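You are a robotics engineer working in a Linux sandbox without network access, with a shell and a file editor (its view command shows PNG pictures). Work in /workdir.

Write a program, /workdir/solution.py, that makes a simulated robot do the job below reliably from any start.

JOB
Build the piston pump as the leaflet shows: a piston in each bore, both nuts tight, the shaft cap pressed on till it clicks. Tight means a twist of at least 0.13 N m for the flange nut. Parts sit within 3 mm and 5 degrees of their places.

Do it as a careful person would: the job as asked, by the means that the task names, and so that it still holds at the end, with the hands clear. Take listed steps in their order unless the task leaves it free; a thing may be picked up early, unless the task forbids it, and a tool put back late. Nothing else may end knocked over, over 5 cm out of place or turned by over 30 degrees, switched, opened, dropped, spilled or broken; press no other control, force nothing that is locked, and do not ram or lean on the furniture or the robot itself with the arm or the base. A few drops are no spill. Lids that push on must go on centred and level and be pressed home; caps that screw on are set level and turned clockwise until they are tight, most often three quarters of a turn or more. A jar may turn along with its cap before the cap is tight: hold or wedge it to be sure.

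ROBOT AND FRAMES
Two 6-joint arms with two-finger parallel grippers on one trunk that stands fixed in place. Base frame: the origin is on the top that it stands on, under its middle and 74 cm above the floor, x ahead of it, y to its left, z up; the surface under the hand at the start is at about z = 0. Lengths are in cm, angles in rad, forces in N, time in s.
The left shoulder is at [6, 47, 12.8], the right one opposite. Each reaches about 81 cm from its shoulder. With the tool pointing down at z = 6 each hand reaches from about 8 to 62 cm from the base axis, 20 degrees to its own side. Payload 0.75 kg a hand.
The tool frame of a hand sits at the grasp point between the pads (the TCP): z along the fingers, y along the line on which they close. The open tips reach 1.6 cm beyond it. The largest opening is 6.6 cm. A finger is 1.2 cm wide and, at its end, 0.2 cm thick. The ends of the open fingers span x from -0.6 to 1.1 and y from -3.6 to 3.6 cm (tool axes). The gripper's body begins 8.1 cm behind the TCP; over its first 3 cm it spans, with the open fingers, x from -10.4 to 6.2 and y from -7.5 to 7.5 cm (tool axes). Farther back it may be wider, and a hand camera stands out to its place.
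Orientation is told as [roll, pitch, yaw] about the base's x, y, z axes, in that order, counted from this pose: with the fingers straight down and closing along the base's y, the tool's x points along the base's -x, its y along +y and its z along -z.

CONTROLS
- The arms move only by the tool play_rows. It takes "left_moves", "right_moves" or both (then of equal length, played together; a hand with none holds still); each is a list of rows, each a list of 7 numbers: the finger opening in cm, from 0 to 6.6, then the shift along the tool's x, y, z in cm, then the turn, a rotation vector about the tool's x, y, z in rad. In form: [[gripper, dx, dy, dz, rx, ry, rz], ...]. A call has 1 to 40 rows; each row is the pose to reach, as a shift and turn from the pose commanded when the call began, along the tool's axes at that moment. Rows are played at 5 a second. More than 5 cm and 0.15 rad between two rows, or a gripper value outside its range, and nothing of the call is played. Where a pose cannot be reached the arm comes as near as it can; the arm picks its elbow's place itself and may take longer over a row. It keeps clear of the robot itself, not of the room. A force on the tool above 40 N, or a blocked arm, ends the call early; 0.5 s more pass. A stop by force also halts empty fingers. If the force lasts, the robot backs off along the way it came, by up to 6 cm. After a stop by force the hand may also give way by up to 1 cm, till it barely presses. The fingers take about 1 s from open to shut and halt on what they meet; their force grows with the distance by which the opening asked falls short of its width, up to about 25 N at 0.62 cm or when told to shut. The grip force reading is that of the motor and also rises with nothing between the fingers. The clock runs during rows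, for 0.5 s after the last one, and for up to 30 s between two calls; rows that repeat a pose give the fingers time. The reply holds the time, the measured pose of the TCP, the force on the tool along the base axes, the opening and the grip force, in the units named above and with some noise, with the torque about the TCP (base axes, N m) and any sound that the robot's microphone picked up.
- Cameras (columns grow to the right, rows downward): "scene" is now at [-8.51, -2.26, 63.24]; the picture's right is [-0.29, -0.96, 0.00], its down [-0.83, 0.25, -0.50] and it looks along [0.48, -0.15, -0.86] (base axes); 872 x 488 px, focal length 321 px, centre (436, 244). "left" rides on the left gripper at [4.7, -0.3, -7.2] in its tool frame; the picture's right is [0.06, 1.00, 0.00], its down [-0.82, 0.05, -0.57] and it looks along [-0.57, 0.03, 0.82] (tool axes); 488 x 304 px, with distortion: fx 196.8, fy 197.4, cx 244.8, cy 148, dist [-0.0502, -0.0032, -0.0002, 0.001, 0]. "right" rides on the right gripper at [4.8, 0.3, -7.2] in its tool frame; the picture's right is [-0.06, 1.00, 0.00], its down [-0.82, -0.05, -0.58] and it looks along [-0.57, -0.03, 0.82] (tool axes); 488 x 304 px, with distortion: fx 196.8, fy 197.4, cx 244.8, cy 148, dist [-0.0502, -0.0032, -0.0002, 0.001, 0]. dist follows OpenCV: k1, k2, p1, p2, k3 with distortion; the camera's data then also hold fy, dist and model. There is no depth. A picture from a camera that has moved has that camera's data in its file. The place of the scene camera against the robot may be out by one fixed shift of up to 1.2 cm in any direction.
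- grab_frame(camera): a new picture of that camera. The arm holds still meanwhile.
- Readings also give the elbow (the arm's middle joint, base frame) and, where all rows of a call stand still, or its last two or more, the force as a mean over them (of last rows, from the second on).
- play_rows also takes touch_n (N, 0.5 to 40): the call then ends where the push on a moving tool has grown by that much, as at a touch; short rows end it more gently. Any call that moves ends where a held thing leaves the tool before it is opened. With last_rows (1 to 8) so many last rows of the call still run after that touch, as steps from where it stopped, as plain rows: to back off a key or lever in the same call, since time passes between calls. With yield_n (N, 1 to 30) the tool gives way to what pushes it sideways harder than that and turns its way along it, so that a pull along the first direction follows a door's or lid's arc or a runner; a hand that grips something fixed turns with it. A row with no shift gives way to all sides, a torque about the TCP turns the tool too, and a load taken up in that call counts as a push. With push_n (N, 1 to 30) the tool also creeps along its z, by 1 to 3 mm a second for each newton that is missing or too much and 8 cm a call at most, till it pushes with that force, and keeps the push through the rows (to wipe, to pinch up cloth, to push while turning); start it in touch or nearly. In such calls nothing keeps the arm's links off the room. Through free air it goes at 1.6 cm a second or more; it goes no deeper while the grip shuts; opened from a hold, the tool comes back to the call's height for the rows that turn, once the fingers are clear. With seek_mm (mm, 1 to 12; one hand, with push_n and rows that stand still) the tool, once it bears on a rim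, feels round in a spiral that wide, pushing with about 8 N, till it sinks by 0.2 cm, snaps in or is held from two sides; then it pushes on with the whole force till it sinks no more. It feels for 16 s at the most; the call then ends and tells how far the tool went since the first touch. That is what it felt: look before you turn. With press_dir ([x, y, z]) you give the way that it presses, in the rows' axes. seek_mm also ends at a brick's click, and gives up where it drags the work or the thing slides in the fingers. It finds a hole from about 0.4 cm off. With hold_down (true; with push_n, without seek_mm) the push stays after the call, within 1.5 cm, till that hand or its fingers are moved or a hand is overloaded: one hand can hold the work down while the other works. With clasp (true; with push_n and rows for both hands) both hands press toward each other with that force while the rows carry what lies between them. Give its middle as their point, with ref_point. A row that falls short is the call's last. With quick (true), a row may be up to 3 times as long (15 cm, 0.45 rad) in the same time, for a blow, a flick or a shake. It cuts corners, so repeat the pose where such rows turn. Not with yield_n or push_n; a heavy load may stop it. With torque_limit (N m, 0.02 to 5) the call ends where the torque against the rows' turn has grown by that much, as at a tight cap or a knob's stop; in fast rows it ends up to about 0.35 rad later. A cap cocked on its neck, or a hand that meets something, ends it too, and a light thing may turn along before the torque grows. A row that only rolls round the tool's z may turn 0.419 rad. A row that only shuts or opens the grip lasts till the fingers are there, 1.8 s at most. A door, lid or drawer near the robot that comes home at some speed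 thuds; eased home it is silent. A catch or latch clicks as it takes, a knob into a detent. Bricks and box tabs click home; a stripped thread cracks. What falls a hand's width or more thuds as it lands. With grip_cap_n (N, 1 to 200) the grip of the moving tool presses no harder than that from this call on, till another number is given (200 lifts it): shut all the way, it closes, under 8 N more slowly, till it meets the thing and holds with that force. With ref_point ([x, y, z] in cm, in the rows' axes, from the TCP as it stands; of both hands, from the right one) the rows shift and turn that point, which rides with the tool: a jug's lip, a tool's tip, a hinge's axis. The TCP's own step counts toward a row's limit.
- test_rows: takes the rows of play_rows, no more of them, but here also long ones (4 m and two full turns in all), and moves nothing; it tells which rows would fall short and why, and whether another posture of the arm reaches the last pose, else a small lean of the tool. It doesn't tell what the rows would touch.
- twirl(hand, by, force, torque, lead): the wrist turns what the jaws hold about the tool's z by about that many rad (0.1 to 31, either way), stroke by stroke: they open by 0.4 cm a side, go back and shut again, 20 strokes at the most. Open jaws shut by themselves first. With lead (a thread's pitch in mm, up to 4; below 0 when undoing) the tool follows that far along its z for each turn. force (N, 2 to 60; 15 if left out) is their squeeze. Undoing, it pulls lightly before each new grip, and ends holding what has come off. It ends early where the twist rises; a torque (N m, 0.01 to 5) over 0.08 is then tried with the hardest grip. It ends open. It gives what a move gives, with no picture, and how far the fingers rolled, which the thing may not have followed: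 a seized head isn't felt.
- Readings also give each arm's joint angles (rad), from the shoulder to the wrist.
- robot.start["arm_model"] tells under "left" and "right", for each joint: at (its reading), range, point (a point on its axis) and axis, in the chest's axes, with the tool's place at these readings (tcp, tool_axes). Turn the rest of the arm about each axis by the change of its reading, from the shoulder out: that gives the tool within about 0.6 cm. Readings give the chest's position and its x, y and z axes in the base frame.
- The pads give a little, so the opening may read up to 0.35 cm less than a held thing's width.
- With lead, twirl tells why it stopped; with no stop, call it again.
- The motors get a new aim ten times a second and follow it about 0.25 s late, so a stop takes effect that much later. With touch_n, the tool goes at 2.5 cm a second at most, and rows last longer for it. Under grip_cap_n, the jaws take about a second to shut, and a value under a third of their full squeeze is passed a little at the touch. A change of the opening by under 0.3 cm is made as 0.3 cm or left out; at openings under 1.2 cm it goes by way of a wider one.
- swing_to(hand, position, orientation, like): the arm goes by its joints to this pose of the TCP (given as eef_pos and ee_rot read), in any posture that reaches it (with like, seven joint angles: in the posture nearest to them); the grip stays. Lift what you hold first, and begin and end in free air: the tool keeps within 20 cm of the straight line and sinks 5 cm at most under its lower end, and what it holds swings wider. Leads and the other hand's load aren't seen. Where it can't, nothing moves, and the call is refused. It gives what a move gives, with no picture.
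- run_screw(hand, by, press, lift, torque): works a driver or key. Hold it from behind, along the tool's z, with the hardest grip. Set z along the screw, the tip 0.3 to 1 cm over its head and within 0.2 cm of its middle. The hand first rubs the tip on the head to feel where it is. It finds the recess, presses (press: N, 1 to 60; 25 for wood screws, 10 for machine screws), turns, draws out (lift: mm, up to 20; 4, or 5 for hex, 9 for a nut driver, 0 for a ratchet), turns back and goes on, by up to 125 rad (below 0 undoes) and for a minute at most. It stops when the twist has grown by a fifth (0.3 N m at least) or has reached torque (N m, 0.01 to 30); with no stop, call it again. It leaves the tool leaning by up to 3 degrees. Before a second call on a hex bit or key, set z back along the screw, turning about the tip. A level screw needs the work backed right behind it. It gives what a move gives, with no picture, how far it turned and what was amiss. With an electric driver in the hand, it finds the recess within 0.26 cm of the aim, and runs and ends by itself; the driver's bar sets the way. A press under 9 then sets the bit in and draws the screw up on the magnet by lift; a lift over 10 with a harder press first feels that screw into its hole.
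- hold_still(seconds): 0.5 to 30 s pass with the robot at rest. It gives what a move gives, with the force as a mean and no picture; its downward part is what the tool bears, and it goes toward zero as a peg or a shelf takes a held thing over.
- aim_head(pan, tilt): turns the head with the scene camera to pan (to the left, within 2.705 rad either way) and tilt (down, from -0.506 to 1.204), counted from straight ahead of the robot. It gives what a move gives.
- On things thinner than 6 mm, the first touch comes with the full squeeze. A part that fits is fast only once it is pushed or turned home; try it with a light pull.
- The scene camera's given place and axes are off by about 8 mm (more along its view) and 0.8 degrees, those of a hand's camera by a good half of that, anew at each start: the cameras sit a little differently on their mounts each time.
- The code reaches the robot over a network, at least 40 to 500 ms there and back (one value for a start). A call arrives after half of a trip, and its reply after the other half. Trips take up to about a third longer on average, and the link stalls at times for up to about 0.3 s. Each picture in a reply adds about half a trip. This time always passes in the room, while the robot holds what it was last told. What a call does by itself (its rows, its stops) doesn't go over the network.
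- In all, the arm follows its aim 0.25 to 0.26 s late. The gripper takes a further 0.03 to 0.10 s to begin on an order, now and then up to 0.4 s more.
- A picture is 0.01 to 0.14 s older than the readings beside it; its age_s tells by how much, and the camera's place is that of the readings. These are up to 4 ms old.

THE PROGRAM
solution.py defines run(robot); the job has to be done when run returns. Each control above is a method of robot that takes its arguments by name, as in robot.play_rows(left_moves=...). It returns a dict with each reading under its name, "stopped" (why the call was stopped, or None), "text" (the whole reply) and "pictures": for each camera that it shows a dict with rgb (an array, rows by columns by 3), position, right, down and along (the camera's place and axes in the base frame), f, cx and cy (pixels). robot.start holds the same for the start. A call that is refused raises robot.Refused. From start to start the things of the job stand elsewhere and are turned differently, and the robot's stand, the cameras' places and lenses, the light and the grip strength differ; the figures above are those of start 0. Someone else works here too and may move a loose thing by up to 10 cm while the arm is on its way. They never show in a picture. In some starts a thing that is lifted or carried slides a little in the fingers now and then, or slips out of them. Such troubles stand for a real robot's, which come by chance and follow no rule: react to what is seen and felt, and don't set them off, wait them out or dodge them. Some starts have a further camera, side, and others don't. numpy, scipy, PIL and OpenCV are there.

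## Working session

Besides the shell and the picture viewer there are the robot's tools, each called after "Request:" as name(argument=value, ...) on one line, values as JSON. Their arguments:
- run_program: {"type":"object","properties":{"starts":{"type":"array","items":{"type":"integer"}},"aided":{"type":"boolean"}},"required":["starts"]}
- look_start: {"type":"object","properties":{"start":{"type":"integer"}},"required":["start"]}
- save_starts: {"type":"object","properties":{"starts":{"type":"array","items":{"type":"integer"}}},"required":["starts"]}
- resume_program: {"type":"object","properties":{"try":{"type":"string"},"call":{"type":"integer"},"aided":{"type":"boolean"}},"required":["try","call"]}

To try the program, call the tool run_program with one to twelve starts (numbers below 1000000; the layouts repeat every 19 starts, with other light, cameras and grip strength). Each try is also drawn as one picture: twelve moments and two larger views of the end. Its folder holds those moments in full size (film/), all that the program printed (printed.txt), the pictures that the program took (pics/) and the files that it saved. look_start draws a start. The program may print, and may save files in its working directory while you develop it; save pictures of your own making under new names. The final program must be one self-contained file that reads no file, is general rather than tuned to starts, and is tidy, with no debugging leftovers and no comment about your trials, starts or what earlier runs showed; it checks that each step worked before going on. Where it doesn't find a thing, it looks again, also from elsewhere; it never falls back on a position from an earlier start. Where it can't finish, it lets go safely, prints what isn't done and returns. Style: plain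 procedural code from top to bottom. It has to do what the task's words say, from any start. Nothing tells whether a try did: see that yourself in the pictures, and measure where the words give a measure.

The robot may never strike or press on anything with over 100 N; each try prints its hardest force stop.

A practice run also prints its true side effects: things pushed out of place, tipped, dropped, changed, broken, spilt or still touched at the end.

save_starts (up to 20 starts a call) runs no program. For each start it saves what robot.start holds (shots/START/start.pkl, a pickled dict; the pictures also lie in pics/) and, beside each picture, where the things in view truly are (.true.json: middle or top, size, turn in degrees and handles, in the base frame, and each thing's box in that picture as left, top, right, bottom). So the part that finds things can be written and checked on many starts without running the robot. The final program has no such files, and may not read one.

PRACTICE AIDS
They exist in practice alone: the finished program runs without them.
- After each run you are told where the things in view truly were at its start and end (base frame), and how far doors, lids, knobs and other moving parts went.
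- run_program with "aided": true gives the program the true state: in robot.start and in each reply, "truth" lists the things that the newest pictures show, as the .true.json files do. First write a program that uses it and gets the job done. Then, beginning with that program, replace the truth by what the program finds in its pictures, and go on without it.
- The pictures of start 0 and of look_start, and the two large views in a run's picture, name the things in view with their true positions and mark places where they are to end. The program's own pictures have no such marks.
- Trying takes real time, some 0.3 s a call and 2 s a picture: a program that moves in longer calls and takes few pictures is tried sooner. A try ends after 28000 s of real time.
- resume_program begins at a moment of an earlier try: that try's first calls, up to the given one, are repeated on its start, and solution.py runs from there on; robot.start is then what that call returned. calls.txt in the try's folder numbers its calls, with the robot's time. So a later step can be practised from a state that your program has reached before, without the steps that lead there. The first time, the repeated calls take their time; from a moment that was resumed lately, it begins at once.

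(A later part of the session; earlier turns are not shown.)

```bash
cd /workdir/dev; cat src/f_search.py
```

```text
# ---------------------------------------------------------------- looking round

# Places to look from: distance from the shoulder, and angle toward the middle.
LOOKOUTS = ((24, 15), (24, 55), (24, 90), (40, 62), (42, 38), (42, 14))
MORE_LOOKOUTS = ((38, 85), (30, 115), (30, -20), (52, 55), (54, 25))
HIGH = 36
FLAT = (0.3, 0.3, 0.05, 0.015, 0.015, 0.1)
LEANING = (0.4, 0.4, 0.8, 0.15, 0.15, 0.1)
LEANS = {'valve plate': (0, 0.35, 0.7), 'retainer': (0, 0.35, 0.7), 'thrust plate': (0, 0.35, 0.7),
         'piston': (1.51, 1.2, 0), 'shaft': (TURN / 4, 1.3, 0)}


def lookout(hand, distance, degrees):
    shoulder = ARMS[hand]['shoulder']
    heading = -np.sign(shoulder[1]) * np.radians(degrees)
    position = (*shoulder[:2] + polar(min(distance, 42), heading), HIGH)
    return tool_pose(position, heading, np.clip((distance - 30) / 45, 0, 0.55))


def look_at(point, height, turn=0.0):
    """Takes a picture of a place from about this high over it, with the hand that has the better view."""
    solids, points, choices = obstacles(), hull_points(OPEN), []
    for hand in HANDS:
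        heading = bearing_from(hand, point) + turn
        for back, tilt, more in grid(np.arange(-3, 37, 3), TILTS, (0, 8)):
            tool = tool_pose(point + (*polar(-back, heading), height + more), heading, tilt)
            _, down, ahead = moved(inv(tool @ MOUNTS[hand]), point)
            cost = 0.1 * np.hypot(down, ahead) + 4 * abs(np.arctan2(down, ahead) + 0.2) + tilt + 0.4 * (hand != STATE['busy'])
            if not choices or cost < min(choices, key=lambda choice: choice[0])[0]:
                choices.append((cost + awkwardness(hand, tool, 0, points, solids), hand, tool))
    _, hand, tool = min(choices, key=lambda choice: choice[0])
    ARMS[hand]['opening'] = OPEN
    travel(hand, tool)
    return look(hand)


def views_of_leads(names, tried):
    """Closer pictures of the places where something like these things was seen, while the things are missing."""
    while True:
        leads = [(merit, name, *point) for merit, name, point in STATE['leads']
                 if name in names and name not in BODIES and not is_near(point, tried, 5) and not is_taken(point, name)]
        if not leads or len(tried) > 11:
            return
        _, name, *point = max(leads)
        tried.append(np.array(point))
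        yield look_at(tried[-1], 24 if name in PAINTED else 16)


def views_round(point, names):
    """Pictures of a place and its surroundings, and then of all the table."""
    tried = []
    for offset in ((0, 0), (9, 0), (-9, 0), (0, 12), (0, -12)) if point is not None else ():
        yield look_at(point * (1, 1, 0) + (*offset, 0), 24)
        yield from views_of_leads(names, tried)
    for hand in sorted(HANDS, key=lambda hand: hand != STATE['busy']):
        for place in MORE_LOOKOUTS + LOOKOUTS:
            yield from views_of_leads(names, tried)
            travel(hand, lookout(hand, *place))
            yield look(hand)


def unexplained(view, height):
    """The view without the edges of known things, and without all that stands higher than this or hides it."""
    size, eye = view['valid'].shape, pose_of(view['camera'])[:3, 3]
    points = on_plane(view, np.mgrid[1.5:size[0]:4, 1.5:size[1]:4][::-1].reshape(2, -1).T, height)
    solids = np.concatenate([obstacles()[1:], solids_of([view['hand'] + ' fingers'], np.eye(4))])
    free = in_work_area(points, 4) & (norm((points - eye)[:, :2], axis=1) < 1.3 * eye[2])
    free &= ~np.concatenate([hidden(some, eye, solids, 0, 0.1) for some in np.array_split(points, 8)])
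    mask = cv2.resize(free.reshape(-1, int(np.ceil((size[1] - 1.5) / 4))).astype(np.uint8), size[::-1])
    for name in filter(shape_of, BODIES):
        edges, pose = visible_edges(view, name)[0], relative(name, view['camera'])[0]
        edges = np.vstack([edges, edges - (0, 0, 1.2 * (name in PAINTED), 0, 0, 0)])
        dashes = np.stack([project(view, moved(pose, edges[:, :3] + reach * edges[:, 3:])) for reach in (-0.45, 0.45)], 1)
        cv2.polylines(mask, dashes.round().astype(np.int32), False, 0, 3)
    return {**view, 'fields': {0: view['fields'][0] * mask[..., None]}}


def corners_of(name):
    return np.vstack(pieces_of(shape_of_kind(name), 'edge'))[:, :3]


def leaning(name, lean):
    """A part's pose when it leans this much with its middle over the origin, and the edges that it then shows from above."""
    pose = frame(rotation=(0, lean, 0)) @ upright(z=-part_of(name).height / 2)
    place_body(name, None, pose, np.zeros(6))
    eye = moved(inv(pose), np.array([0, 0, 50]))
    edges, own = edges_of(name, eye), solids_of([name], pose)
    drop_body(name)
    pose = raised(pose, -moved(pose, corners_of(name))[:, 2].min())
    edges = edges[~hidden(edges[:, :3], eye, own, 0.08, -0.01)]
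    edges = carried(pose, edges if lean > 1 else circles_of(edges))
    edges = edges[np.abs(edges[:, 5]) < 0.8]
    gaps, spread = norm(edges[:, None, :2] - edges[:, :2], axis=2), [0]
    while len(spread) < 45 and gaps[spread].min(0).max() > 0.2:
        spread.append(gaps[spread].min(0).argmax())
    return pose, edges[spread]


def yellowness(colours):
    return (colours[..., 0] - colours[..., 2]) / (colours[..., 0] + colours[..., 2] + 20)


def piston_colours(view, pose, spots):
    """From 0 to 1: how clearly the picture shows a white streak that ends in a brass head at each spot."""
    marks = moved(pose, np.vstack([grid((0,), (0, -1, 1), (0.4, 1.2, 2.0, 2.8)), (0, 0, 3.8), (0, 0, 4.4)]))
    image = cv2.GaussianBlur(view['image'], (0, 0), 1.0)
    colours = np.concatenate([sample(image, project(view, seen_at(view, marks, some)))
                              for some in np.array_split(spots, 1 + len(spots) // 9000)])
    white = colours[:, :12].min(2).reshape(-1, 3, 4)
    streak = np.clip((white[:, 0] - white[:, 1:].max(1)) / 45, -1, 1).mean(1)
    return np.clip(streak, 0, 1) * np.clip(yellowness(colours[:, 12:]).mean(1) / 0.42, 0, 1) ** 2


def facing(view, lean, spots):
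    """From 0 to 1: how well a leaning part would face the camera at each spot. Seen edge on, any line would do for it."""
    foot, top = seen_at(view, np.array([(0, 0, 0), about_y(lean * (lean < 1))[:, 2]]), spots).transpose(1, 0, 2)
    return np.clip(((foot - top) * foot).sum(1) / norm(foot, axis=1) * 5 - 2.8, 0, 1)


def fallen_guesses(view, name, near=None):
    """Poses in which a part may have come to rest, the likeliest first."""
    found = []
    for heights in ((0, 1.2), (3, 4)):
        bare = unexplained(view, heights[-1] + 0.7)
        busy = cv2.blur((norm(bare['fields'][0], axis=2) > 0.7).astype(np.float32), (19, 19))[::2, ::2] > 0.12
        for lean in LEANS.get(kind_of(name), (0, 0.4, TURN / 4)):
            pose, edges = leaning(name, lean)
            yaws = np.arange(0, TURN, TURN / (28 if lean > 1 else 18 if lean > 0.5 else 10)) if lean else [0]
            # A slim part stands only on the bare table, and shows no more than a small circle, which any speck resembles.
            stands = kind_of(name) in SLIM and not lean
            for height in {0} & {*heights} if stands else heights:
                points = on_plane(view, 2 * np.argwhere(busy)[:, ::-1], height + edges[:, 2].mean()) - (0, 0, edges[:, 2].mean())
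                points = points if near is None else points[norm((points - near)[:, :2], axis=1) < 3.5]
                if not len(points):
                    continue
                spots = np.c_[np.repeat(points, len(yaws), 0), np.tile(yaws, len(points))]
                coloured = kind_of(name) == 'piston' and not stands
                likeness = piston_colours(view, pose, spots) if coloured else facing(view, lean, spots)
                spots, likeness = spots[likeness > 0.2], likeness[likeness > 0.2]
                scores = agreement(bare, edges, spots, 1.0) * np.sqrt(likeness) - 0.22 * stands
                for _ in range(4):
                    if scores.max(initial=0) > 0.12:
                        spot = spots[scores.argmax()]
                        found.append((scores.max() - 0.02 * height - 0.05 * abs(np.sin(2 * lean)), upright(*spot) @ pose))
                        scores[norm(spots[:, :2] - spot[:2], axis=1) < 1.5] = 0
    return sorted(found, key=lambda guess: -guess[0])


def middle_of(name, pose):
    return moved(pose, np.array([0, 0, part_of(name).height / 2]))


def about_middle(name, doubt):
    pose = pose_of(name)
    return about(inv(pose) @ frame(middle_of(name, pose)), doubt)


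def enter_fallen(name, pose, doubt):
    place_body(name, None, pose, np.full(6, 1e-3))
    loosen(name, about_middle(name, doubt))
    loosen(name, (0, 0, 0, 0, 0, 0.1 * (part_of(name).symmetry < ROUND)))


def could_rest(name, pose):
    """Whether a fitted pose is near the seat that it was tried on, or else on something and not inside it."""
    if BODIES[name]['parent']:
        return abs((pose - pose_of(name))[2, 3]) < 0.7
    return -0.35 < clearance(moved(pose, corners_of(name)), obstacles([name])) < 0.7


def choose_place(view, name, places, least):
    """Enters a part that is missing at the likeliest of some places, if the picture shows it at any of them.
    Each place is a function that enters the part, with its arguments and a weight."""
    best, bar, before = None, 7, evidence(view)
    for weight, place, *arguments in places:
        place(name, *arguments)
        found = best_fit(view, name)
        if found['merit'] > least and found['share'] > 0.25:
            score = weight * (evidence_with(view, name, found) - before)
            if score > bar and could_rest(name, pose_of(view['camera']) @ found['pose']):
                best, bar = (place, arguments, found), score + 2
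        drop_body(name)
    if best:
        place, arguments, found = best
        place(name, *arguments)
        take_in(name, view['camera'], found['pose'], found['cov'])
    return best is not None


def splines(view, end):
    """How much one end of the lying shaft (-1 its foot, 1 its top) looks splined: more streaky than the plain part next
    to it, and with another gleam."""
    pose = inv(camera_of(view)) @ pose_of('shaft')
    across = np.cross(pose[:3, 2], middle_of('shaft', pose))
    offsets = np.outer(np.linspace(-0.6, 0.6, 13), across / norm(across))
    outer, inner = (sample(view['image'].mean(2), project(view, moved(pose, axis)[:, None] + offsets)).mean(0)
                    for axis in (grid((0,), (0,), 5.4 + end * reach + np.linspace(-0.4, 0.4, 5)) for reach in (3.7, 1.9)))
    step = min(np.abs(outer[2:-2] - inner[k:k + 9]).mean() for k in range(5))
    return step + 2 * (np.abs(np.diff(outer, 2)).mean() - np.abs(np.diff(inner, 2)).mean())


def orient_shaft(views):
    if sum(splines(view, 1) - splines(view, -1) for view in views) > 0:
        enter_fallen('shaft', pose_of('shaft') @ frame((0, 0, 10.8), (np.pi, 0, 0)), FLAT)


def find_fallen(view, name, point):
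    """Enters a part that lies near a point in a close picture: flat on what is under it, or else leaning anyhow."""
    edges = np.vstack(pieces_of(shape_of_kind(name), 'edge'))
    edges, guesses, flat, askew = edges[edges[:, 2] > 0], fallen_guesses(view, name, point), [], []
    for score, pose in guesses[:10]:
        spun = [pose @ upright(yaw=spin) for spin in np.arange(0, TURN / part_of(name).symmetry, 0.08)]
        pose = max(spun, key=lambda turned: agreement(view, carried(turned, edges), np.zeros((1, 4)), 1.0)[0])
        if score > 0.6 * guesses[0][0]:
            askew.append((0.7 if kind_of(name) in SLIM else 0.9, enter_fallen, pose, LEANING))
            if abs(np.sin(2 * lean_of(pose))) < 0.2 and abs(clearance(moved(pose, corners_of(name)), obstacles())) < 0.3:
                flat.append((1, enter_fallen, pose, FLAT))
    return choose_place(view, name, flat + askew, 0.42)


def hunt(view, name, tried, least):
    """Looks for a part that has fallen. It counts as found when two close pictures from different sides agree."""
    guesses = fallen_guesses(view, name)[:20]
    for score, pose in guesses:
        point = middle_of(name, pose)
        if score > min(0.25, max(least, 0.9 * guesses[0][0])) and not is_near(point, tried, 3):
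            tried.append(point)
            views = []
            for turn in (0, 0.9, -0.9):
                views.append(look_at(point, 8, turn))
                survey(views[-1])
                if name in BODIES and track(views[-1], name, about_middle(name, FLAT if kind_of(name) in SLIM else LEANING)):
                    if name == 'shaft' and has_toppled(name):
                        orient_shaft(views)
                    return True
                lose(name)
                if not find_fallen(views[-1], name, point):
                    break
    lose(name)
    return False


def shows_brass(view, seat):
    """In outline, the head of a piston that is home hardly differs from its empty hole. In colour it does."""
    head = moved(relative(seat.carrier, view['camera'])[0] @ seat.pose, grid((-0.25, 0.25), (-0.25, 0.25), (4.7,)))
    colours = sample(view['image'], project(view, head)[None])[0]
    return yellowness(colours).min() > 0.15 and colours[:, 0].min() > 80


def find_on_seat(view, name, seat, home=False):
    """Looks for a part that is home or, unless it must be, at any height on the way there. Near the top it may lean."""
    if name in BODIES:
        lose(name)
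    refit_round(view, seat)
    top = seat.gate - 0.3
    places = [(1, place_body, seat.carrier, seat.pose, SEATED)]
    for height in () if home else np.linspace(0, top, 1 + int(np.ceil(top)))[1:]:
        doubt = GUIDED if seat.release and height < top else PERCHED
        places.append((0.8, place_body, seat.carrier, raised(seat.pose, height), doubt))
    if not choose_place(view, name, places, 0.4) and kind_of(name) == 'piston' and shows_brass(view, seat):
        place_body(name, seat.carrier, seat.pose, SEATED)
    return name in BODIES


def rack_of(name):
    return next((rack for rack, parts in RACKS.items() if name in parts), None)


def vacancies(name):
    """The places on a part's rack that are made for its kind and are not known to be taken."""
    rack = rack_of(name)
    taken = [BODIES[other]['pose'][:3, 3] for other in children(rack)]
    return [frame(position) for other, position in RACKS[rack].items()
            if kind_of(other) == kind_of(name) and not is_near(np.array(position), taken, 1)]


def find(name, seat=None, doubtful=()):
    """Finds a thing that is missing: one that was not seen yet, was moved, or has fallen. Doubtful places and faint
    likenesses are left for a second round."""
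    rack, last = rack_of(name), STATE['last_seen'].get(name)
    for tried, least in ((list(doubtful), 0.25), ([], 0.14)):
        if seat and last is not None and is_near(last, [seat_pose(seat)[:3, 3]], 5):
            top = seat_pose(seat)[:3, 3] + (0, 0, part_of(name).height)
            if any(find_on_seat(look_at(top, seat.gate + 4, turn), name, seat) for turn in (0, 0.8)):
                return
        for view in views_round(last, (name, rack)):
            survey(view)
            if name in BODIES:
                return
            places = [(1, place_body, rack, pose, IN_RACK) for pose in vacancies(name)] if rack in BODIES else []
            if places and choose_place(view, name, places, 0.55):
                return
            if (rack in BODIES or name not in (*STATE['stock'], *PAINTED)) and hunt(view, name, tried, least):
                STATE['stock'].discard(name)
                return
    raise Stuck(f'the {name} was not found')


def look_round():
    """Finds the base, the racks, the loose parts and the leaflet."""
    views = []
    for hand in HANDS:
        fit(view_of(hand, STATE['robot'].start['pictures'][hand]), hand + ' fingers')
        start = pose_of(hand)
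        rising = [within_reach(hand, raised(start, height)) for height in np.linspace(0, max(1, HIGH - start[2, 3]), 6)[1:]]
        follow(hand, timed(hand, through([ARMS[hand]['q'], *rising, motor_angles(hand, lookout(hand, 26, 0))]), 3.0))
        get_in_step(hand)
    for hand in HANDS:
        for place in LOOKOUTS:
            follow(hand, timed(hand, through([ARMS[hand]['q'], motor_angles(hand, lookout(hand, *place))]), 3.0))
            views.append(look(hand))
            survey(views[-1])
        follow(hand, timed(hand, through([ARMS[hand]['q'], motor_angles(hand, lookout(hand, 26, 0))]), 3.0))
    if 'base' not in BODIES:
        find('base')
        views.append(look_at(pose_of('base')[:3, 3], 30))
    face_base(views)
    find_leaflet(views)
    for name in LANDMARKS:
        if name not in BODIES:
            find(name)
```

```bash
cd /workdir/dev; cat src/a_geometry.py; cat harness.py; cat pw.py; cat res.py; cat r13.py; cat tr.sh
```

```text
"""Assembles the piston pump with two arms and their hand cameras.

Every thing has an edge model. Fitting these models to the pictures feeds one Kalman filter, which holds the poses
of the things together with the errors of the arms and cameras. Lengths are in cm, angles in rad.
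"""
from collections import namedtuple

import cv2
import numpy as np
from scipy.spatial.transform import Rotation

HANDS = ('left', 'right')
ARMS = {}
BODIES = {}
STATE = {}
TURN = 2 * np.pi
inv = np.linalg.inv
norm = np.linalg.norm


class Mishap(Exception):
    """The part that it names is not where it should be, and has to be found again."""


class Stuck(Exception):
    """The job cannot go on."""


# ---------------------------------------------------------------- poses

def frame(position=(0, 0, 0), rotation=(0, 0, 0)):
    pose = np.eye(4)
    pose[:3, :3] = cv2.Rodrigues(np.array(rotation, float))[0]
    pose[:3, 3] = position
    return pose


def upright(x=0.0, y=0.0, z=0.0, yaw=0.0):
    return frame((x, y, z), (0, 0, yaw))


def raised(pose, height):
    return upright(z=height) @ pose


def twist(pose):
    return np.r_[pose[:3, 3], Rotation.from_matrix(pose[:3, :3]).as_rotvec()]


def adjoint(pose):
    turn = pose[:3, :3]
    return np.block([[turn, np.cross(pose[:3, 3], turn.T).T], [np.zeros((3, 3)), turn]])


def moved(pose, points):
    return points @ pose[:3, :3].T + pose[:3, 3]


def carried(pose, edges):
    return np.c_[moved(pose, edges[:, :3]), edges[:, 3:] @ pose[:3, :3].T]


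def yaw_of(pose):
    return np.arctan2(pose[1, 0], pose[0, 0])


def lean_of(pose):
    return np.arccos(np.clip(pose[2, 2], -1, 1))


def levelled(pose):
    return upright(*pose[:3, 3], yaw_of(pose))


def wrapped(angle, period=TURN):
    return (angle + period / 2) % period - period / 2


def grid(xs, ys, zs):
    return np.stack(np.meshgrid(xs, ys, zs), -1).reshape(-1, 3)


def polar(radius, angle):
    return radius * np.cos(angle), radius * np.sin(angle)


# ---------------------------------------------------------------- shapes
# A shape is a list of pieces: ('edge', points with tangents), ('wall', an upright cylinder whose outline depends
# on the view) and ('solid', the faces of a convex volume, which hides edges and is kept clear of).

FACES = 22


def ring(radius, z, x=0.0, y=0.0, start=0.0, end=TURN):
    count = int(np.clip(max(radius, 1.3) * (end - start) / 0.3, 6, 44))
    angle = start + (end - start) * (np.arange(count) + 0.5) / count
    cos, sin = np.cos(angle), np.sin(angle)
    return [('edge', np.c_[x + radius * cos, y + radius * sin, z + 0 * cos, -sin, cos, 0 * cos])]


def line(first, last, spacing=0.6):
    first, span = np.array(first, float), np.subtract(last, first)
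    count = int(np.clip(norm(span) / spacing, 3, 28))
    share = (np.arange(count)[:, None] + 0.5) / count
    return [('edge', np.c_[first + share * span, np.tile(span / norm(span), (count, 1))])]


def outline(corners, z):
    return [piece for k in range(len(corners)) for piece in line((*corners[k - 1], z), (*corners[k], z))]


def solid(faces):
    faces = np.array(faces, float)
    return [('solid', np.resize(faces / norm(faces[:, :3], axis=1, keepdims=True), (FACES, 4)))]


def prism(angles, reaches, bottom, top, x=0.0, y=0.0):
    cos, sin = np.cos(angles), np.sin(angles)
    return solid([*np.c_[cos, sin, 0 * cos, reaches + x * cos + y * sin], (0, 0, 1, top), (0, 0, -1, -bottom)])


def cuboid(length, width, bottom, top, x=0.0, y=0.0):
    return prism(np.arange(4) * TURN / 4, np.array([length, width, length, width]) / 2, bottom, top, x, y)


def block(length, width, bottom, top, x=0.0, y=0.0):
    corners = [(x + a * length / 2, y + b * width / 2) for a, b in ((-1, -1), (1, -1), (1, 1), (-1, 1))]
    return outline(corners, top) + cuboid(length, width, bottom, top, x, y)


def rod(radius, bottom, top, x=0.0, y=0.0):
    return [('wall', (x, y, radius, bottom, top))] + prism(np.arange(20) * TURN / 20, radius * 0.99, bottom, top, x, y)


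def disc(radius, bottom, top, x=0.0, y=0.0):
    return rod(radius, bottom, top, x, y) + ring(radius, top, x, y) + ring(radius, bottom, x, y)


def washer(inner, outer, height):
    """A disc that can be seen through: its solid is made of eight wedges."""
    flanks = np.array([np.pi, -0.26, 0, 0.26, TURN * 5 / 16, -TURN * 5 / 16])
    wedges = [prism(k * TURN / 8 + flanks, np.array([-inner, *[0.99 * outer] * 3, 0, 0]), 0, height) for k in range(8)]
    return sum(wedges, [piece for piece in disc(outer, 0, height) if piece[0] != 'solid']) + ring(inner, height)


def seven_holes(radius, z):
    return [piece for k in range(7) for piece in ring(radius, z, *polar(BORE_CIRCLE, k * TURN / 7))]


def kidney(first, last, z):
    return (ring(BORE_CIRCLE - 0.265, z, start=first, end=last) + ring(BORE_CIRCLE + 0.265, z, start=first, end=last)
            + ring(0.265, z, *polar(BORE_CIRCLE, first), first - np.pi, first)
            + ring(0.265, z, *polar(BORE_CIRCLE, last), last, last + np.pi))


def flange(bottom, top):
    bend = np.arccos((4.0 - 1.6) / STUD)
    pieces = []
    for z in (bottom, top):
        for side, base in ((1, 0.0), (-1, np.pi)):
            pieces += ring(1.6, z, side * STUD, 0, base - bend, base + bend)
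            pieces += ring(4.0, z, 0, 0, base + bend, base + np.pi - bend)
            for flank in (base + bend, base - bend):
                x, y = polar(1.6, flank)
                pieces += line((*polar(4.0, flank), z), (side * STUD + x, y, z))
    half = np.array([-bend, -0.8, -0.4, 0, 0.4, 0.8, bend, 1.45, 1.69])
    angles = np.r_[half, half + np.pi]
    return pieces + prism(angles, np.maximum(4.0, STUD * np.abs(np.cos(angles)) + 1.6) - 0.03, bottom, top)


def fingers(opening):
    pieces = []
    for side in (1, -1):
        y = opening / 2
        pieces += line((0.915, side * (y + 0.299), 1.4), (1.505, side * (y + 1.616), -1.6), 0.22)
        pieces += line((0.0, side * (y - 0.009), 1.628), (0.75, side * (y + 0.007), 1.66), 0.15)
        pieces += line((-0.195, side * (y + 0.019), 1.4), (-2.318, side * (y + 0.605), -4.4), 0.22)
        pieces += solid([(0, 0, 1, 1.6), (0, 0, -1, 7.0), (1, 0, 0.197, 1.17), (-1, 0, 0.366, 0.69),
                         (0, -side, -0.101, -y - 0.18), (0, side, 0.439, y + 0.89)])
        pieces += cuboid(2.6, 2.5, -7.0, -2.6, 1.3, side * (y + 1.7))
    return pieces


STUD = 6.8
BORE_CIRCLE = 2.1
PISTON_SOCKETS = [(-6, -2), (-2, -2), (2, -2), (6, -2), (-4, 2), (0, 2), (4, 2)]
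HEXAGON = [polar(0.98, (k + 0.5) * TURN / 6) for k in range(6)]
SHAPES = {
    'base': block(22, 12, 0, 1.2) + flange(1.2, 4.0) + rod(0.79, 4.0, 5.5) + ring(0.66, 5.6)
    + [piece for x in (-1, 1) for piece in rod(0.49, 4.0, 6.9, x * STUD) + ring(0.41, 7.0, x * STUD)
       + cuboid(1.5, 2.0, 1.2, 2.8, x * 2.1, -4.2) + ring(0.75, 1.3, x * 10, 5) + ring(0.75, 1.3, x * 10, -5)],
    'plate rack': block(25, 8, 0, 1.2) + [piece for x in (-8.5, 0, 8.5) for piece in rod(1.3, 1.2, 2.4, x)[1:]],
    'piston rack': block(17, 8.4, 0, 1.2) + [piece for at in PISTON_SOCKETS for piece in block(2.4, 2.4, 1.2, 3, *at)],
    'shaft rack': block(16, 9, 0, 1.2) + block(3.2, 3.2, 1.2, 4, 5.5, 2.2),
    'valve plate': disc(2.88, 0, 0.6) + ring(0.91, 0.6) + kidney(0.35, np.pi - 0.35, 0.6) + kidney(0.35 - np.pi, -0.35, 0.6),
    'barrel': disc(2.88, 0, 3.97) + rod(1.0, 4, 5) + ring(1.0, 5) + ring(0.87, 5) + seven_holes(0.6, 3.97),
    'collar': disc(1.49, 0, 0.9) + rod(1.25, 0.9, 1.4) + ring(1.25, 1.4) + ring(1.09, 1.4),
    'retainer': washer(1.325, 2.88, 0.4) + seven_holes(0.61, 0.4),
    'piston': disc(0.79, 4.27, 4.7) + rod(0.52, 3.5, 4.27) + ring(0.48, 3.45) + disc(0.545, 0.03, 3.04),
    'shaft': rod(0.79, 0.1, 10.7) + ring(0.72, 10.78) + ring(0.75, 0.05),
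    'thrust plate': disc(2.88, 0, 0.6) + ring(0.91, 0.6),
    'bearing': disc(1.74, 0, 1.1) + ring(0.87, 1.1) + ring(1.12, 1.1) + ring(1.43, 1.1),
    'housing': flange(0, 1.2) + disc(3.58, 1.2, 7.8) + disc(2.39, 7.8, 9.8) + ring(0.95, 9.8)
    + ring(0.54, 1.2, STUD) + ring(0.54, 1.2, -STUD),
    'nut': rod(1.09, 0, 0.2) + ring(1.09, 0.2) + ring(0.5, 1.4) + prism(np.arange(6) * TURN / 6, 0.84, 0, 1.4)
    + outline(HEXAGON, 1.4) + [piece for corner in HEXAGON for piece in line((*corner, 0.3), (*corner, 1.3))],
    'cap': disc(1.09, 0, 1.9),
    'leaflet': [piece for x in (-21, 21) for piece in line((x, 0, 0), (x, 15.3, 26.4), 1.5)]
    + line((-21, 0, 0.1), (21, 0, 0.1), 1.5) + line((-21, 15.3, 26.4), (21, 15.3, 26.4), 1.5)
    + solid([(1, 0, 0, 21), (-1, 0, 0, 21), (0, 0, -1, 0), (0, 0, 1, 26.5), (0, -26.4, 15.3, 0), (0, 26.5, 3.7, 511)]),
}
# The flanks of lying steel mirror the table, so that it looks slimmer than it is.
SLIM = {'piston': rod(0.33, 0.03, 3.1) + ring(0.33, 0.03) + rod(0.5, 3.5, 4.27) + rod(0.76, 4.27, 4.7) + ring(0.76, 4.7),
        'shaft': disc(0.47, 0.1, 10.7)}
RACKS = {
    'plate rack': {'valve plate': (-8.5, 0, 2.4), 'retainer': (0, 0, 2.4), 'thrust plate': (8.5, 0, 2.4)},
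    'piston rack': {f'piston {k + 1}': (*at, 1.2) for k, at in enumerate(PISTON_SOCKETS)},
    'shaft rack': {'collar': (-5.5, 2.2, 1.2), 'bearing': (0, 2.0, 1.2), 'shaft': (5.5, 2.2, 1.2),
                   'nut 1': (-5.5, -2.6, 1.2), 'nut 2': (-0.5, -2.6, 1.2), 'cap': (4.5, -2.8, 1.2)},
}
# A part's width between the pads, the height at which they pinch it, how far the fingertips reach past that, the
# opening to come with, its own height, and how many turned poses of it look the same.
Part = namedtuple('Part', 'width pinch depth opening height symmetry')
ROUND = 42
PARTS = {'valve plate': Part(5.76, 0.35, 0.25, 6.6, 0.6, 2), 'barrel': Part(5.76, 3.1, 0.9, 6.6, 5.0, 7),
         'collar': Part(2.98, 0.6, 0.35, 4.0, 1.4, ROUND), 'retainer': Part(5.76, 0.2, 0.4, 6.6, 0.4, 7),
         'piston': Part(1.38, 4.48, 1.25, 3.0, 4.7, ROUND), 'shaft': Part(1.58, 7.4, 1.1, 2.8, 10.8, ROUND),
         'thrust plate': Part(5.76, 0.3, 0.4, 6.6, 0.6, ROUND), 'bearing': Part(3.48, 0.65, 0.4, 4.5, 1.1, ROUND),
         'housing': Part(4.78, 9.0, 0.8, 6.2, 9.8, 2), 'nut': Part(1.68, 0.9, 0.5, 2.8, 1.4, 6),
         'cap': Part(2.18, 1.3, 0.7, 3.2, 1.9, ROUND)}


def kind_of(name):
    return name.rstrip(' 1234567')


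def part_of(name):
    return PARTS[kind_of(name)]


def pieces_of(shape, kind):
    return [data for sort, data in shape if sort == kind]




# ---- dev harness
import pickle as _pk, time as _time, traceback as _tb, types as _ty
np.set_printoptions(precision=2,suppress=True,linewidth=220)
_LOG=[]; _OFFSET=[0]; _OUT=[]; _V=[1]; _VIEW=[]; _CK={}; _EV=[]
def _N(): return len(_LOG)-1+_OFFSET[0]
def _p(*a): _OUT.append(' '.join(str(x) for x in a))
def _ev(*a): _p('!!',*a); _EV.append('%d '%_N()+' '.join(str(x) for x in a))
def _wrap(robot):
    w=_ty.SimpleNamespace(start=robot.start,Refused=robot.Refused); _LOG.append(('start',{},robot.start))
    def mk(n):
        def f(**kw):
            _flush()
            try: r=getattr(robot,n)(**kw)
            except robot.Refused as e:
                _LOG.append((n,kw,str(e))); _ev('REFUSED',n,e); raise
            _LOG.append((n,kw,r)); STATE['reply']=r if 't' in r else STATE.get('reply')
            if r.get('stopped'): (_p if 'torque' in r['stopped'] else _ev)('STOPPED',_N(),r['stopped'][:90])
            for l in r.get('text','').split('\n'):
                if n!='test_rows' and any(k in l for k in ('ound','heard','short','could not','click')): _ev('TEXT',l[:100])
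            return r
        return f
    for n in('play_rows','test_rows','grab_frame','twirl','swing_to','hold_still','aim_head'): setattr(w,n,mk(n))
    return w
def _dump(): return _pk.dumps((ARMS,BODIES,{k:v for k,v in STATE.items() if k not in('robot','views','reply')}))
def _t(): return (STATE.get('reply') or {}).get('t')
def ck(tag):
    _CK[tag]=(_N(),_dump()); _p('== checkpoint',tag,'call',_N(),'t',_t(),'cpu %.0f'%_time.process_time())
def restore(robot,blob):
    a,b,s=_pk.loads(blob); ARMS.update(a); BODIES.update(b); STATE.update(s); STATE['robot']=robot
    for k,v in dict(clicks=0,leads=[],aimed=None,shunned=[],last_seen={},stock={n for n in BODIES if BODIES[n]['parent'] in RACKS}).items(): STATE.setdefault(k,v)
    for h,a in ARMS.items():
        a.setdefault('in step',True)
        q=joints_for(h,read_tool(robot.start,h))
        if np.abs(q-a['q']).max()>0.012: _ev('DESYNC',h,q-a['q']); a['command']=a['command']+q-a['q']; a['q']=q; a['in step']=False
def _step(k,label,action):
    def w(*args):
        _p('STEP',k,label); STATE['label']=label
        try: action(*args)
        except Exception as e: _ev('FAIL',label,repr(e),[(f.name,f.lineno) for f in _tb.extract_tb(e.__traceback__) if f.name[0]!='_' and f.name not in('f','run','main','w')][-5:]); ck('fail'); raise
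        ck('s%d'%k)
    return w
STEPS[:]=[(s[0],_step(k,s[0],s[1]),*s[2:]) for k,s in enumerate(STEPS)]
def steps(first=0,last=99):
    for label,action,*args in STEPS[first:last+1]: action(*args)
whole=run
def run(robot):
    try: main(_wrap(robot)); _ev('END OK')
    except Exception as e: _ev('EXC',STATE.get('label'),repr(e),[(f.name,f.lineno) for f in _tb.extract_tb(e.__traceback__) if f.name[0]!='_' and f.name not in('f','run','main','w')][-5:])
    finally:
        _flush(); ck('end'); _pk.dump(_LOG,open('log.pkl','wb')); _pk.dump(_CK,open('ck.pkl','wb')); open('trace.txt','w').write('\n'.join(_OUT)+'\n')
        print('\n'.join(e[:230] for e in _EV[-7:]))
def _debug():
    g=globals()
    def hook(name,after=None,before=None):
        fn=g[name]
        def w(*a,**k):
            pre=before(*a,**k) if before else None
            r=fn(*a,**k)
            if after: after(r,pre,*a,**k)
            return r
        g[name]=w
    def rad(hand,goal,pt): return (about_z(bearing_from(hand,goal[:3,3])).T@-miss(hand,goal,pt)*10).round(1)
    def bf(f,p0,view,name,search=None):
        if 'pose' in f: _p('    fit %-12s %.2f/%.2f'%(name,f['merit'],f['share']),twist(inv(p0)@f['pose']))
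        if _VIEW and _VIEW[0] is view: _VIEW[2].append(name)
    hook('best_fit',bf,lambda view,name,search=None:relative(name,view['camera'])[0])
    hook('dive',lambda r,_,hand,goal,pt,*a,**k:_p('    dive',_N(),rad(hand,goal,pt),'rot',(twist(goal@inv(pose_of(hand)))[3:]*1e3).round(0),'n',ARMS[hand]['trim']['dives'],'trim',(ARMS[hand]['trim']['angles']*1e3).round(0)))
    def lk(v,_,hand): _VIEW[:]=[v,_N(),[]]; _p('  look',_N(),hand)
    hook('look',lk)
    hook('set_grip',lambda r,_,hand,o:_p('  grip',_N(),o,'-> width',r[hand+'_width'],'force',r[hand+'_grasp_force']))
    hook('travel',lambda r,_,hand,tool:_p('  travel',_N(),hand,tool[:3,3],'miss',miss(hand,tool,TIP),'t',_t()))
    hook('lower',lambda r,_,hand,goal,s=0:_p('    lower',_N(),pose_of(hand)[:3,3],'lag',rad(hand,goal,TIP),r[hand+'_force']))
    hook('push_down',lambda r,_,hand,goal,pt,o:_p('  pushed',_N(),'left %.2f'%r,rad(hand,goal,pt)))
    hook('take',None,lambda name,hand,grip:_p('TAKE',name,hand,'tilt %.2f'%np.arccos(-grip[2,2]),pose_of(name)[:3,3]))
    hook('put',lambda r,_,name,seat:_p('  rests',name,twist(off_seat(name,seat))),lambda name,seat:_p('PUT',name,seat.carrier,twist(seat.pose)))
    hook('check_hold',lambda r,_,name,*a:_p('  hold',r,twist(POINTING_DOWN@BODIES[name]['pose'])))
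    hook('retainer_tilt',lambda r,_,name:_p('    tilt %.3f'%r))
    hook('press',lambda r,_,*a:_p('  pressed',r),lambda seats,b:_p('PRESS',list(seats)))
    hook('find_on_seat',lambda r,_,view,name,seat,*a:_p('  onseat',name,r,twist(off_seat(name,seat)) if r else ''))
    hook('evidence',lambda r,_,view:_p('    fit ev %.0f'%r))
    hook('look_at',None,lambda point,height,turn=0:_p('  LOOK AT',point,height,turn))
    hook('slide',lambda r,_,hand,goal,s=0:_p('    slide',_N(),pose_of(hand)[:3,3]))
    hook('check_nut',lambda r,_,hand,name:_p('  nut',twist(BODIES[name]['pose'])))
    hook('recover',None,lambda name:(_ev('MISHAP',name,[f.name for f in _tb.extract_tb(__import__('sys').exc_info()[2]) if f.name not in('w','f')][-3:],pose_of(name)[:3,3] if name in BODIES else ''),ck('mishap%d'%_N())))
    hook('look_round',lambda *a:(_p('  SURVEY',[(n,twist(pose_of(n))[[0,1,5]]) for n in (*LANDMARKS,'leaflet') if n in BODIES]),ck('survey')))
    hook('lose',None,lambda name:_p('    fit LOSE',name))
    hook('find',lambda r,_,name,*a:_ev('FOUND',name,BODIES[name]['parent'],twist(pose_of(name))))
    hook('hand_over',None,lambda name,seat:_p('HAND OVER',name))
    hook('tighten',lambda r,_,*a:_p('  TIGHT',r))
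    def sd(r,_,hand,cmds,openings=(),**o):
        import sys
        if sys._getframe(2).f_code.co_name in('run_nut','is_tight'): _p('    S',_N(),pose_of(hand)[:3,3],'q6 %.3f'%ARMS[hand]['q'][5],((ARMS[hand]['command']-ARMS[hand]['q'])*1000).round().astype(int),r[hand+'_wrist_torque'][2],r[hand+'_force'],r[hand+'_width'],r['t'])
    hook('send',sd)
def _flush():
    if _V and _VIEW:
        view,n,names=_VIEW; _VIEW.clear(); S=2
        im=cv2.resize(np.clip(view['image'],0,255).astype(np.uint8),None,fx=S,fy=S,interpolation=cv2.INTER_CUBIC)[...,::-1].copy()
        col=((255,0,255),(0,255,255),(0,255,0),(0,0,255),(255,255,0))
        for k,nm in enumerate(dict.fromkeys(names)):
            if nm not in BODIES: continue
            e,_=visible_edges(view,nm)
            for u in project(view,moved(inv(pose_of(view['camera']))@pose_of(nm),e[:,:3])): cv2.circle(im,tuple(np.round(((u+.5)*S-.5)*16).astype(int).tolist()),12,col[k%5],-1,cv2.LINE_AA,4)
        cv2.imwrite('o%03d.jpg'%n,im,[1,88])
_debug()
def main(robot):
    whole(robot)
# usage: res.py RUNDIR tag probe.py  -> builds solution.py with the checkpoint embedded
import sys,pickle,base64,zlib,subprocess,glob
d=glob.glob(f'/workdir/runs/{sys.argv[1]}*')[0]; C=pickle.load(open(d+'/ck.pkl','rb'))
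if sys.argv[2] not in C: print({k:v[0] for k,v in C.items()}); sys.exit()
n,b=C[sys.argv[2]]
open('/tmp/blob.py','w').write(f"import base64,zlib\nBLOB=zlib.decompress(base64.b64decode({base64.b64encode(zlib.compress(b))!r}))\n_OFFSET[0]={n}\n")
subprocess.run(['/workdir/dev/mk.sh','/tmp/blob.py',sys.argv[3]]); print('try',d.split('/')[-1],'call',n)
def main(robot):
    restore(robot,BLOB); steps(1,2); clear_hands()
#!/bin/bash
# tr.sh run first last [nofit]: trace lines between call numbers
python3 - "$@" <<'P'
import sys,re
run,a,b=sys.argv[1],int(sys.argv[2]),int(sys.argv[3]); n=0
for l in open('/workdir/runs/%s/trace.txt'%run):
    m=re.match(r'\s*(look|dive|lower|travel|grip|pushed|S|STOPPED) (\d+)',l)
    if m: n=int(m[2])
    if a<=n<=b and not(len(sys.argv)>4 and re.match(r'\s*fit (%s)'%('.' if sys.argv[4]=='all' else sys.argv[4]),l)): print(re.sub(r' +',' ',l.rstrip())[:150])
P
```

```bash
kill -- -$(cat /tmp/bash_jobs.1000/d1e46c9b621e/pid); cd /workdir/dev; grep -n "checkpoint s11\|checkpoint s12\|checkpoint mishap" /workdir/runs/080_start12[14]/trace.txt | head -20; ./tr.sh 080_start121 505 540 all; echo ------; ./tr.sh 080_start124 472 505 all
```

```text
/workdir/runs/080_start121/trace.txt:831:== checkpoint mishap307 call 307 t 575.6 cpu 33
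/workdir/runs/080_start121/trace.txt:1086:== checkpoint mishap396 call 396 t 748.7 cpu 42
/workdir/runs/080_start121/trace.txt:1126:== checkpoint mishap402 call 402 t 760.6 cpu 44
/workdir/runs/080_start121/trace.txt:1165:== checkpoint mishap408 call 408 t 773.2 cpu 47
/workdir/runs/080_start121/trace.txt:1443:== checkpoint s11 call 506 t 942.6 cpu 56
/workdir/runs/080_start121/trace.txt:1519:== checkpoint mishap532 call 532 t 990.8 cpu 59
/workdir/runs/080_start121/trace.txt:1815:== checkpoint mishap578 call 578 t 1111.2 cpu 98
/workdir/runs/080_start121/trace.txt:1923:== checkpoint mishap597 call 597 t 1170.2 cpu 119
/workdir/runs/080_start121/trace.txt:2025:== checkpoint mishap615 call 615 t 1232.0 cpu 150
/workdir/runs/080_start121/trace.txt:2086:== checkpoint mishap627 call 627 t 1256.1 cpu 155
/workdir/runs/080_start121/trace.txt:2442:== checkpoint mishap677 call 677 t 1404.9 cpu 210
/workdir/runs/080_start121/trace.txt:2728:== checkpoint mishap721 call 721 t 1553.5 cpu 262
/workdir/runs/080_start121/trace.txt:2985:== checkpoint mishap769 call 769 t 1704.2 cpu 303
/workdir/runs/080_start121/trace.txt:3040:== checkpoint mishap784 call 784 t 1761.6 cpu 331
/workdir/runs/080_start121/trace.txt:3185:== checkpoint s12 call 836 t 1865.3 cpu 340
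/workdir/runs/080_start121/trace.txt:3211:== checkpoint mishap846 call 846 t 1884.8 cpu 341
/workdir/runs/080_start124/trace.txt:351:== checkpoint mishap108 call 108 t 183.9 cpu 20
/workdir/runs/080_start124/trace.txt:1370:== checkpoint s11 call 474 t 763.8 cpu 55
/workdir/runs/080_start124/trace.txt:1466:== checkpoint mishap511 call 511 t 827.4 cpu 57
/workdir/runs/080_start124/trace.txt:1547:== checkpoint mishap543 call 543 t 918.8 cpu 87
 look 505 left
 slide 506 [28.36 -4.66 19.64]
 rests thrust plate [-0. 0.06 0.02 -0. 0. 0. ]
== checkpoint s11 call 506 t 942.6 cpu 56
STEP 12 bearing
TAKE bearing right tilt 0.00 [ 12.16 -26.45 1.21]
 travel 507 left [32. 47. 36.] miss [0.11 0.07 0.27] t 948.2
 travel 508 right [ 12.23 -26.09 14.13] miss [-0.06 -0.04 -0.15] t 952.2
 look 509 right
 dive 510 [ 0.6 -0.1 0.4] rot [-1. 1. -1.] n 3 trim [-1. -2. 4. 2. -3. 0.]
 look 511 right
 dive 512 [-0.7 0.3 0.9] rot [-1. 2. 4.] n 4 trim [-2. 0. 4. 3. -4. -3.]
 grip 513 0 -> width 3.3 force 30.0
 slide 514 [ 12.25 -26.37 7.27]
 look 515 right
 hold True [-0.3 -0.01 -1.97 0.04 0.01 2.85]
PUT bearing barrel [0. 0. 6.4 0. 0. 2.84]
 travel 516 right [28.57 -4.54 21.38] miss [0.08 0.25 0.02] t 965.9
 look 517 right
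 hold True [-0.31 -0.01 -1.95 0.03 0.01 2.85]
 dive 518 [0.3 0.7 1.5] rot [-5. 3. 1.] n 1 trim [-2. 5. -3. 1. 5. -3.]
 look 519 right
 hold True [-0.31 -0.01 -1.95 0.01 0.01 2.84]
 dive 520 [ 0.1 0. -1.4] rot [ 2. -2. 2.] n 2 trim [-2. 4. -4. 1. 5. -4.]
 dive 521 [ 1.5 -0.7 5.5] rot [-10. 5. -4.] n 2 trim [-2. 4. -4. 1. 5. -4.]
 lower 522 [28.75 -4.45 17.92] lag [ 1.3 -0.3 4.1] [0.8, -0.2, 8.1]
 lower 523 [28.76 -4.49 17.91] lag [ 2. -0.8 9. ] [3.2, 4.8, 14.9]
 lower 524 [28.77 -4.5 17.9 ] lag [ 2.2 -0.9 14.7] [3.0, 2.9, 19.9]
 lower 525 [28.8 -4.49 17.85] lag [ 2.5 -1.1 20. ] [2.0, -0.2, 19.5]
 lower 526 [28.83 -4.46 17.52] lag [ 3. -1.2 22.2] [2.5, 1.4, 25.7]
 lower 527 [28.82 -4.45 17.47] lag [ 4.6 -1.8 25.2] [1.8, -0.6, 24.5]
 lower 528 [28.62 -4.54 16.58] lag [ 2.7 -0.4 17.1] [3.3, 1.7, 17.3]
 pushed 528 left -0.68 [ 0.6 0.3 -6.8]
 lower 529 [28.61 -4.55 15.93] lag [-0.3 0.2 -5.7] [3.0, 7.6, 3.0]
 look 530 right
 hold True [-0.43 -0.01 -0.21 0.66 0.17 2.74]
 slide 531 [28.62 -4.6 17.68]
 look 532 right
 hold True [-0.47 -0.05 -0.14 0.67 0.2 2.74]
!! MISHAP bearing ['carry', 'put', 'insert'] [28.46 -4.97 17.52]
== checkpoint mishap532 call 532 t 990.8 cpu 59
 travel 533 right [ 17. -15. 5.95] miss [0.13 0.25 0.17] t 996.9
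 lower 534 [ 16.93 -15.28 4.91] lag [-3. -0.3 -1.8] [-1.0, 0.0, 1.8]
 lower 535 [ 17.09 -14.88 4.09] lag [-0.4 -0.6 -1.1] [-2.0, -1.9, 1.3]
 lower 536 [ 16.96 -14.93 3.5 ] lag [-0.5 0.1 1.1] [-0.2, -0.4, 2.0]
 lower 537 [ 17.12 -14.95 2.72] lag [ 0.1 -1.1 -0.9] [-0.3, 0.2, 2.3]
 lower 538 [ 16.98 -14.96 2.01] lag [ 0.1 -0.5 -0.1] [1.1, 0.3, 1.9]
 lower 539 [ 17.07 -14.83 1.96] lag [ 2. -0.8 3.8] [-3.0, -1.5, 12.0]
 pushed 539 left 0.01 [ 2. -0.2 0.1]
 lower 540 [ 17.09 -14.81 1.96] lag [ 0.3 -0.1 0.8] [-2.3, -3.7, 4.4]
------
 look 473 left
 slide 474 [29.66 4.09 19.24]
 rests thrust plate [-0.1 0.02 0.06 0. 0. -0. ]
== checkpoint s11 call 474 t 763.8 cpu 55
STEP 12 bearing
TAKE bearing right tilt 0.30 [ 21.13 -28.2 1.21]
 travel 475 left [32. 47. 36.] miss [-0.02 -0.1 -0.1 ] t 768.7
 travel 476 right [ 21.12 -28.21 14.17] miss [-0.21 -0.33 0.13] t 772.4
 look 477 right
 dive 478 [1.1 0.3 2.8] rot [-4. 1. -7.] n 3 trim [ 6. -18. 6. -8. 10. 10.]
 look 479 right
 dive 480 [1.2 1.1 0.4] rot [-0. -1. -5.] n 4 trim [ 5. -19. 8. -9. 9. 11.]
 dive 481 [0.2 1.2 1. ] rot [ 1. -2. -7.] n 5 trim [ 4. -19. 9. -9. 7. 12.]
 grip 482 0 -> width 3.39 force 27.9
 slide 483 [ 21.18 -27.95 6.92]
 look 484 right
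 hold True [-0.62 -0.01 -1.94 0.46 0.01 3.1 ]
PUT bearing barrel [ 0. 0. 6.4 -0. -0. -2.24]
 travel 485 right [29.3 4.16 21.45] miss [-0.2 -0.23 0.2 ] t 788.4
 look 486 right
 hold True [-0.63 -0.01 -1.94 0.46 0.01 3.1 ]
 dive 487 [ 3.4 -0.6 -1.9] rot [-4. 1. -4.] n 1 trim [ 1. -9. 9. -1. 5. 4.]
 look 488 right
 hold True [-0.63 -0.01 -1.93 0.45 0.01 3.1 ]
 dive 489 [-0.4 -0.4 0.1] rot [ 4. -5. -2.] n 2 trim [ 2. -11. 14. -2. 0. 6.]
 dive 490 [ 0.3 -0.6 5.3] rot [-6. 1. -1.] n 2 trim [ 2. -11. 14. -2. 0. 6.]
 lower 491 [29.46 4.24 17.98] lag [ 1.8 -0. 4.1] [2.8, 6.0, 13.8]
 lower 492 [29.4 4.04 17.98] lag [ 1. -0.4 8.8] [4.8, 10.2, 6.0]
 lower 493 [29.42 4.2 17.86] lag [ 2.8 0.1 13.5] [2.5, 4.2, 15.4]
 lower 494 [29.46 4.17 17.5 ] lag [ 3.9 -0.2 15.1] [2.5, 6.4, 17.0]
 lower 495 [29.42 4.15 17.31] lag [ 4.6 -0.1 16.1] [4.2, 6.5, 18.1]
 pushed 495 left -0.04 [ 1.5 -0. -0.4]
 lower 496 [29.44 4.15 17.3 ] lag [ 0.1 -0.2 0.7] [0.3, 0.7, -0.3]
 look 497 right
 hold True [-0.61 -0.04 -1.36 -0.95 -0.02 -2.98]
 slide 498 [29.49 4.3 18.47]
 look 499 right
 hold True [-0.59 -0.01 -1.24 -0.9 0. -3.01]
 dive 500 [-1.1 -0.2 -2.7] rot [ 2. -5. -6.] n 3 trim [ 3. -11. 10. -5. 2. 9.]
 dive 501 [-1.3 -0. -2.8] rot [ 6. -5. 4.] n 4 trim [ 3. -11. 8. -5. 1. 7.]
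 dive 502 [-0.4 0. -0.6] rot [ 4. -3. -1.] n 5 trim [ 3. -12. 9. -5. -1. 8.]
 dive 503 [1.1 0.7 2. ] rot [-1. 1. -0.] n 5 trim [ 3. -12. 9. -5. -1. 8.]
 lower 504 [29.33 3.96 17.35] lag [2.2 0.2 6.9] [2.3, 6.0, 7.3]
 lower 505 [29.4 4.07 17.33] lag [ 3.7 -0. 12.9] [2.2, 3.8, 14.3]
```

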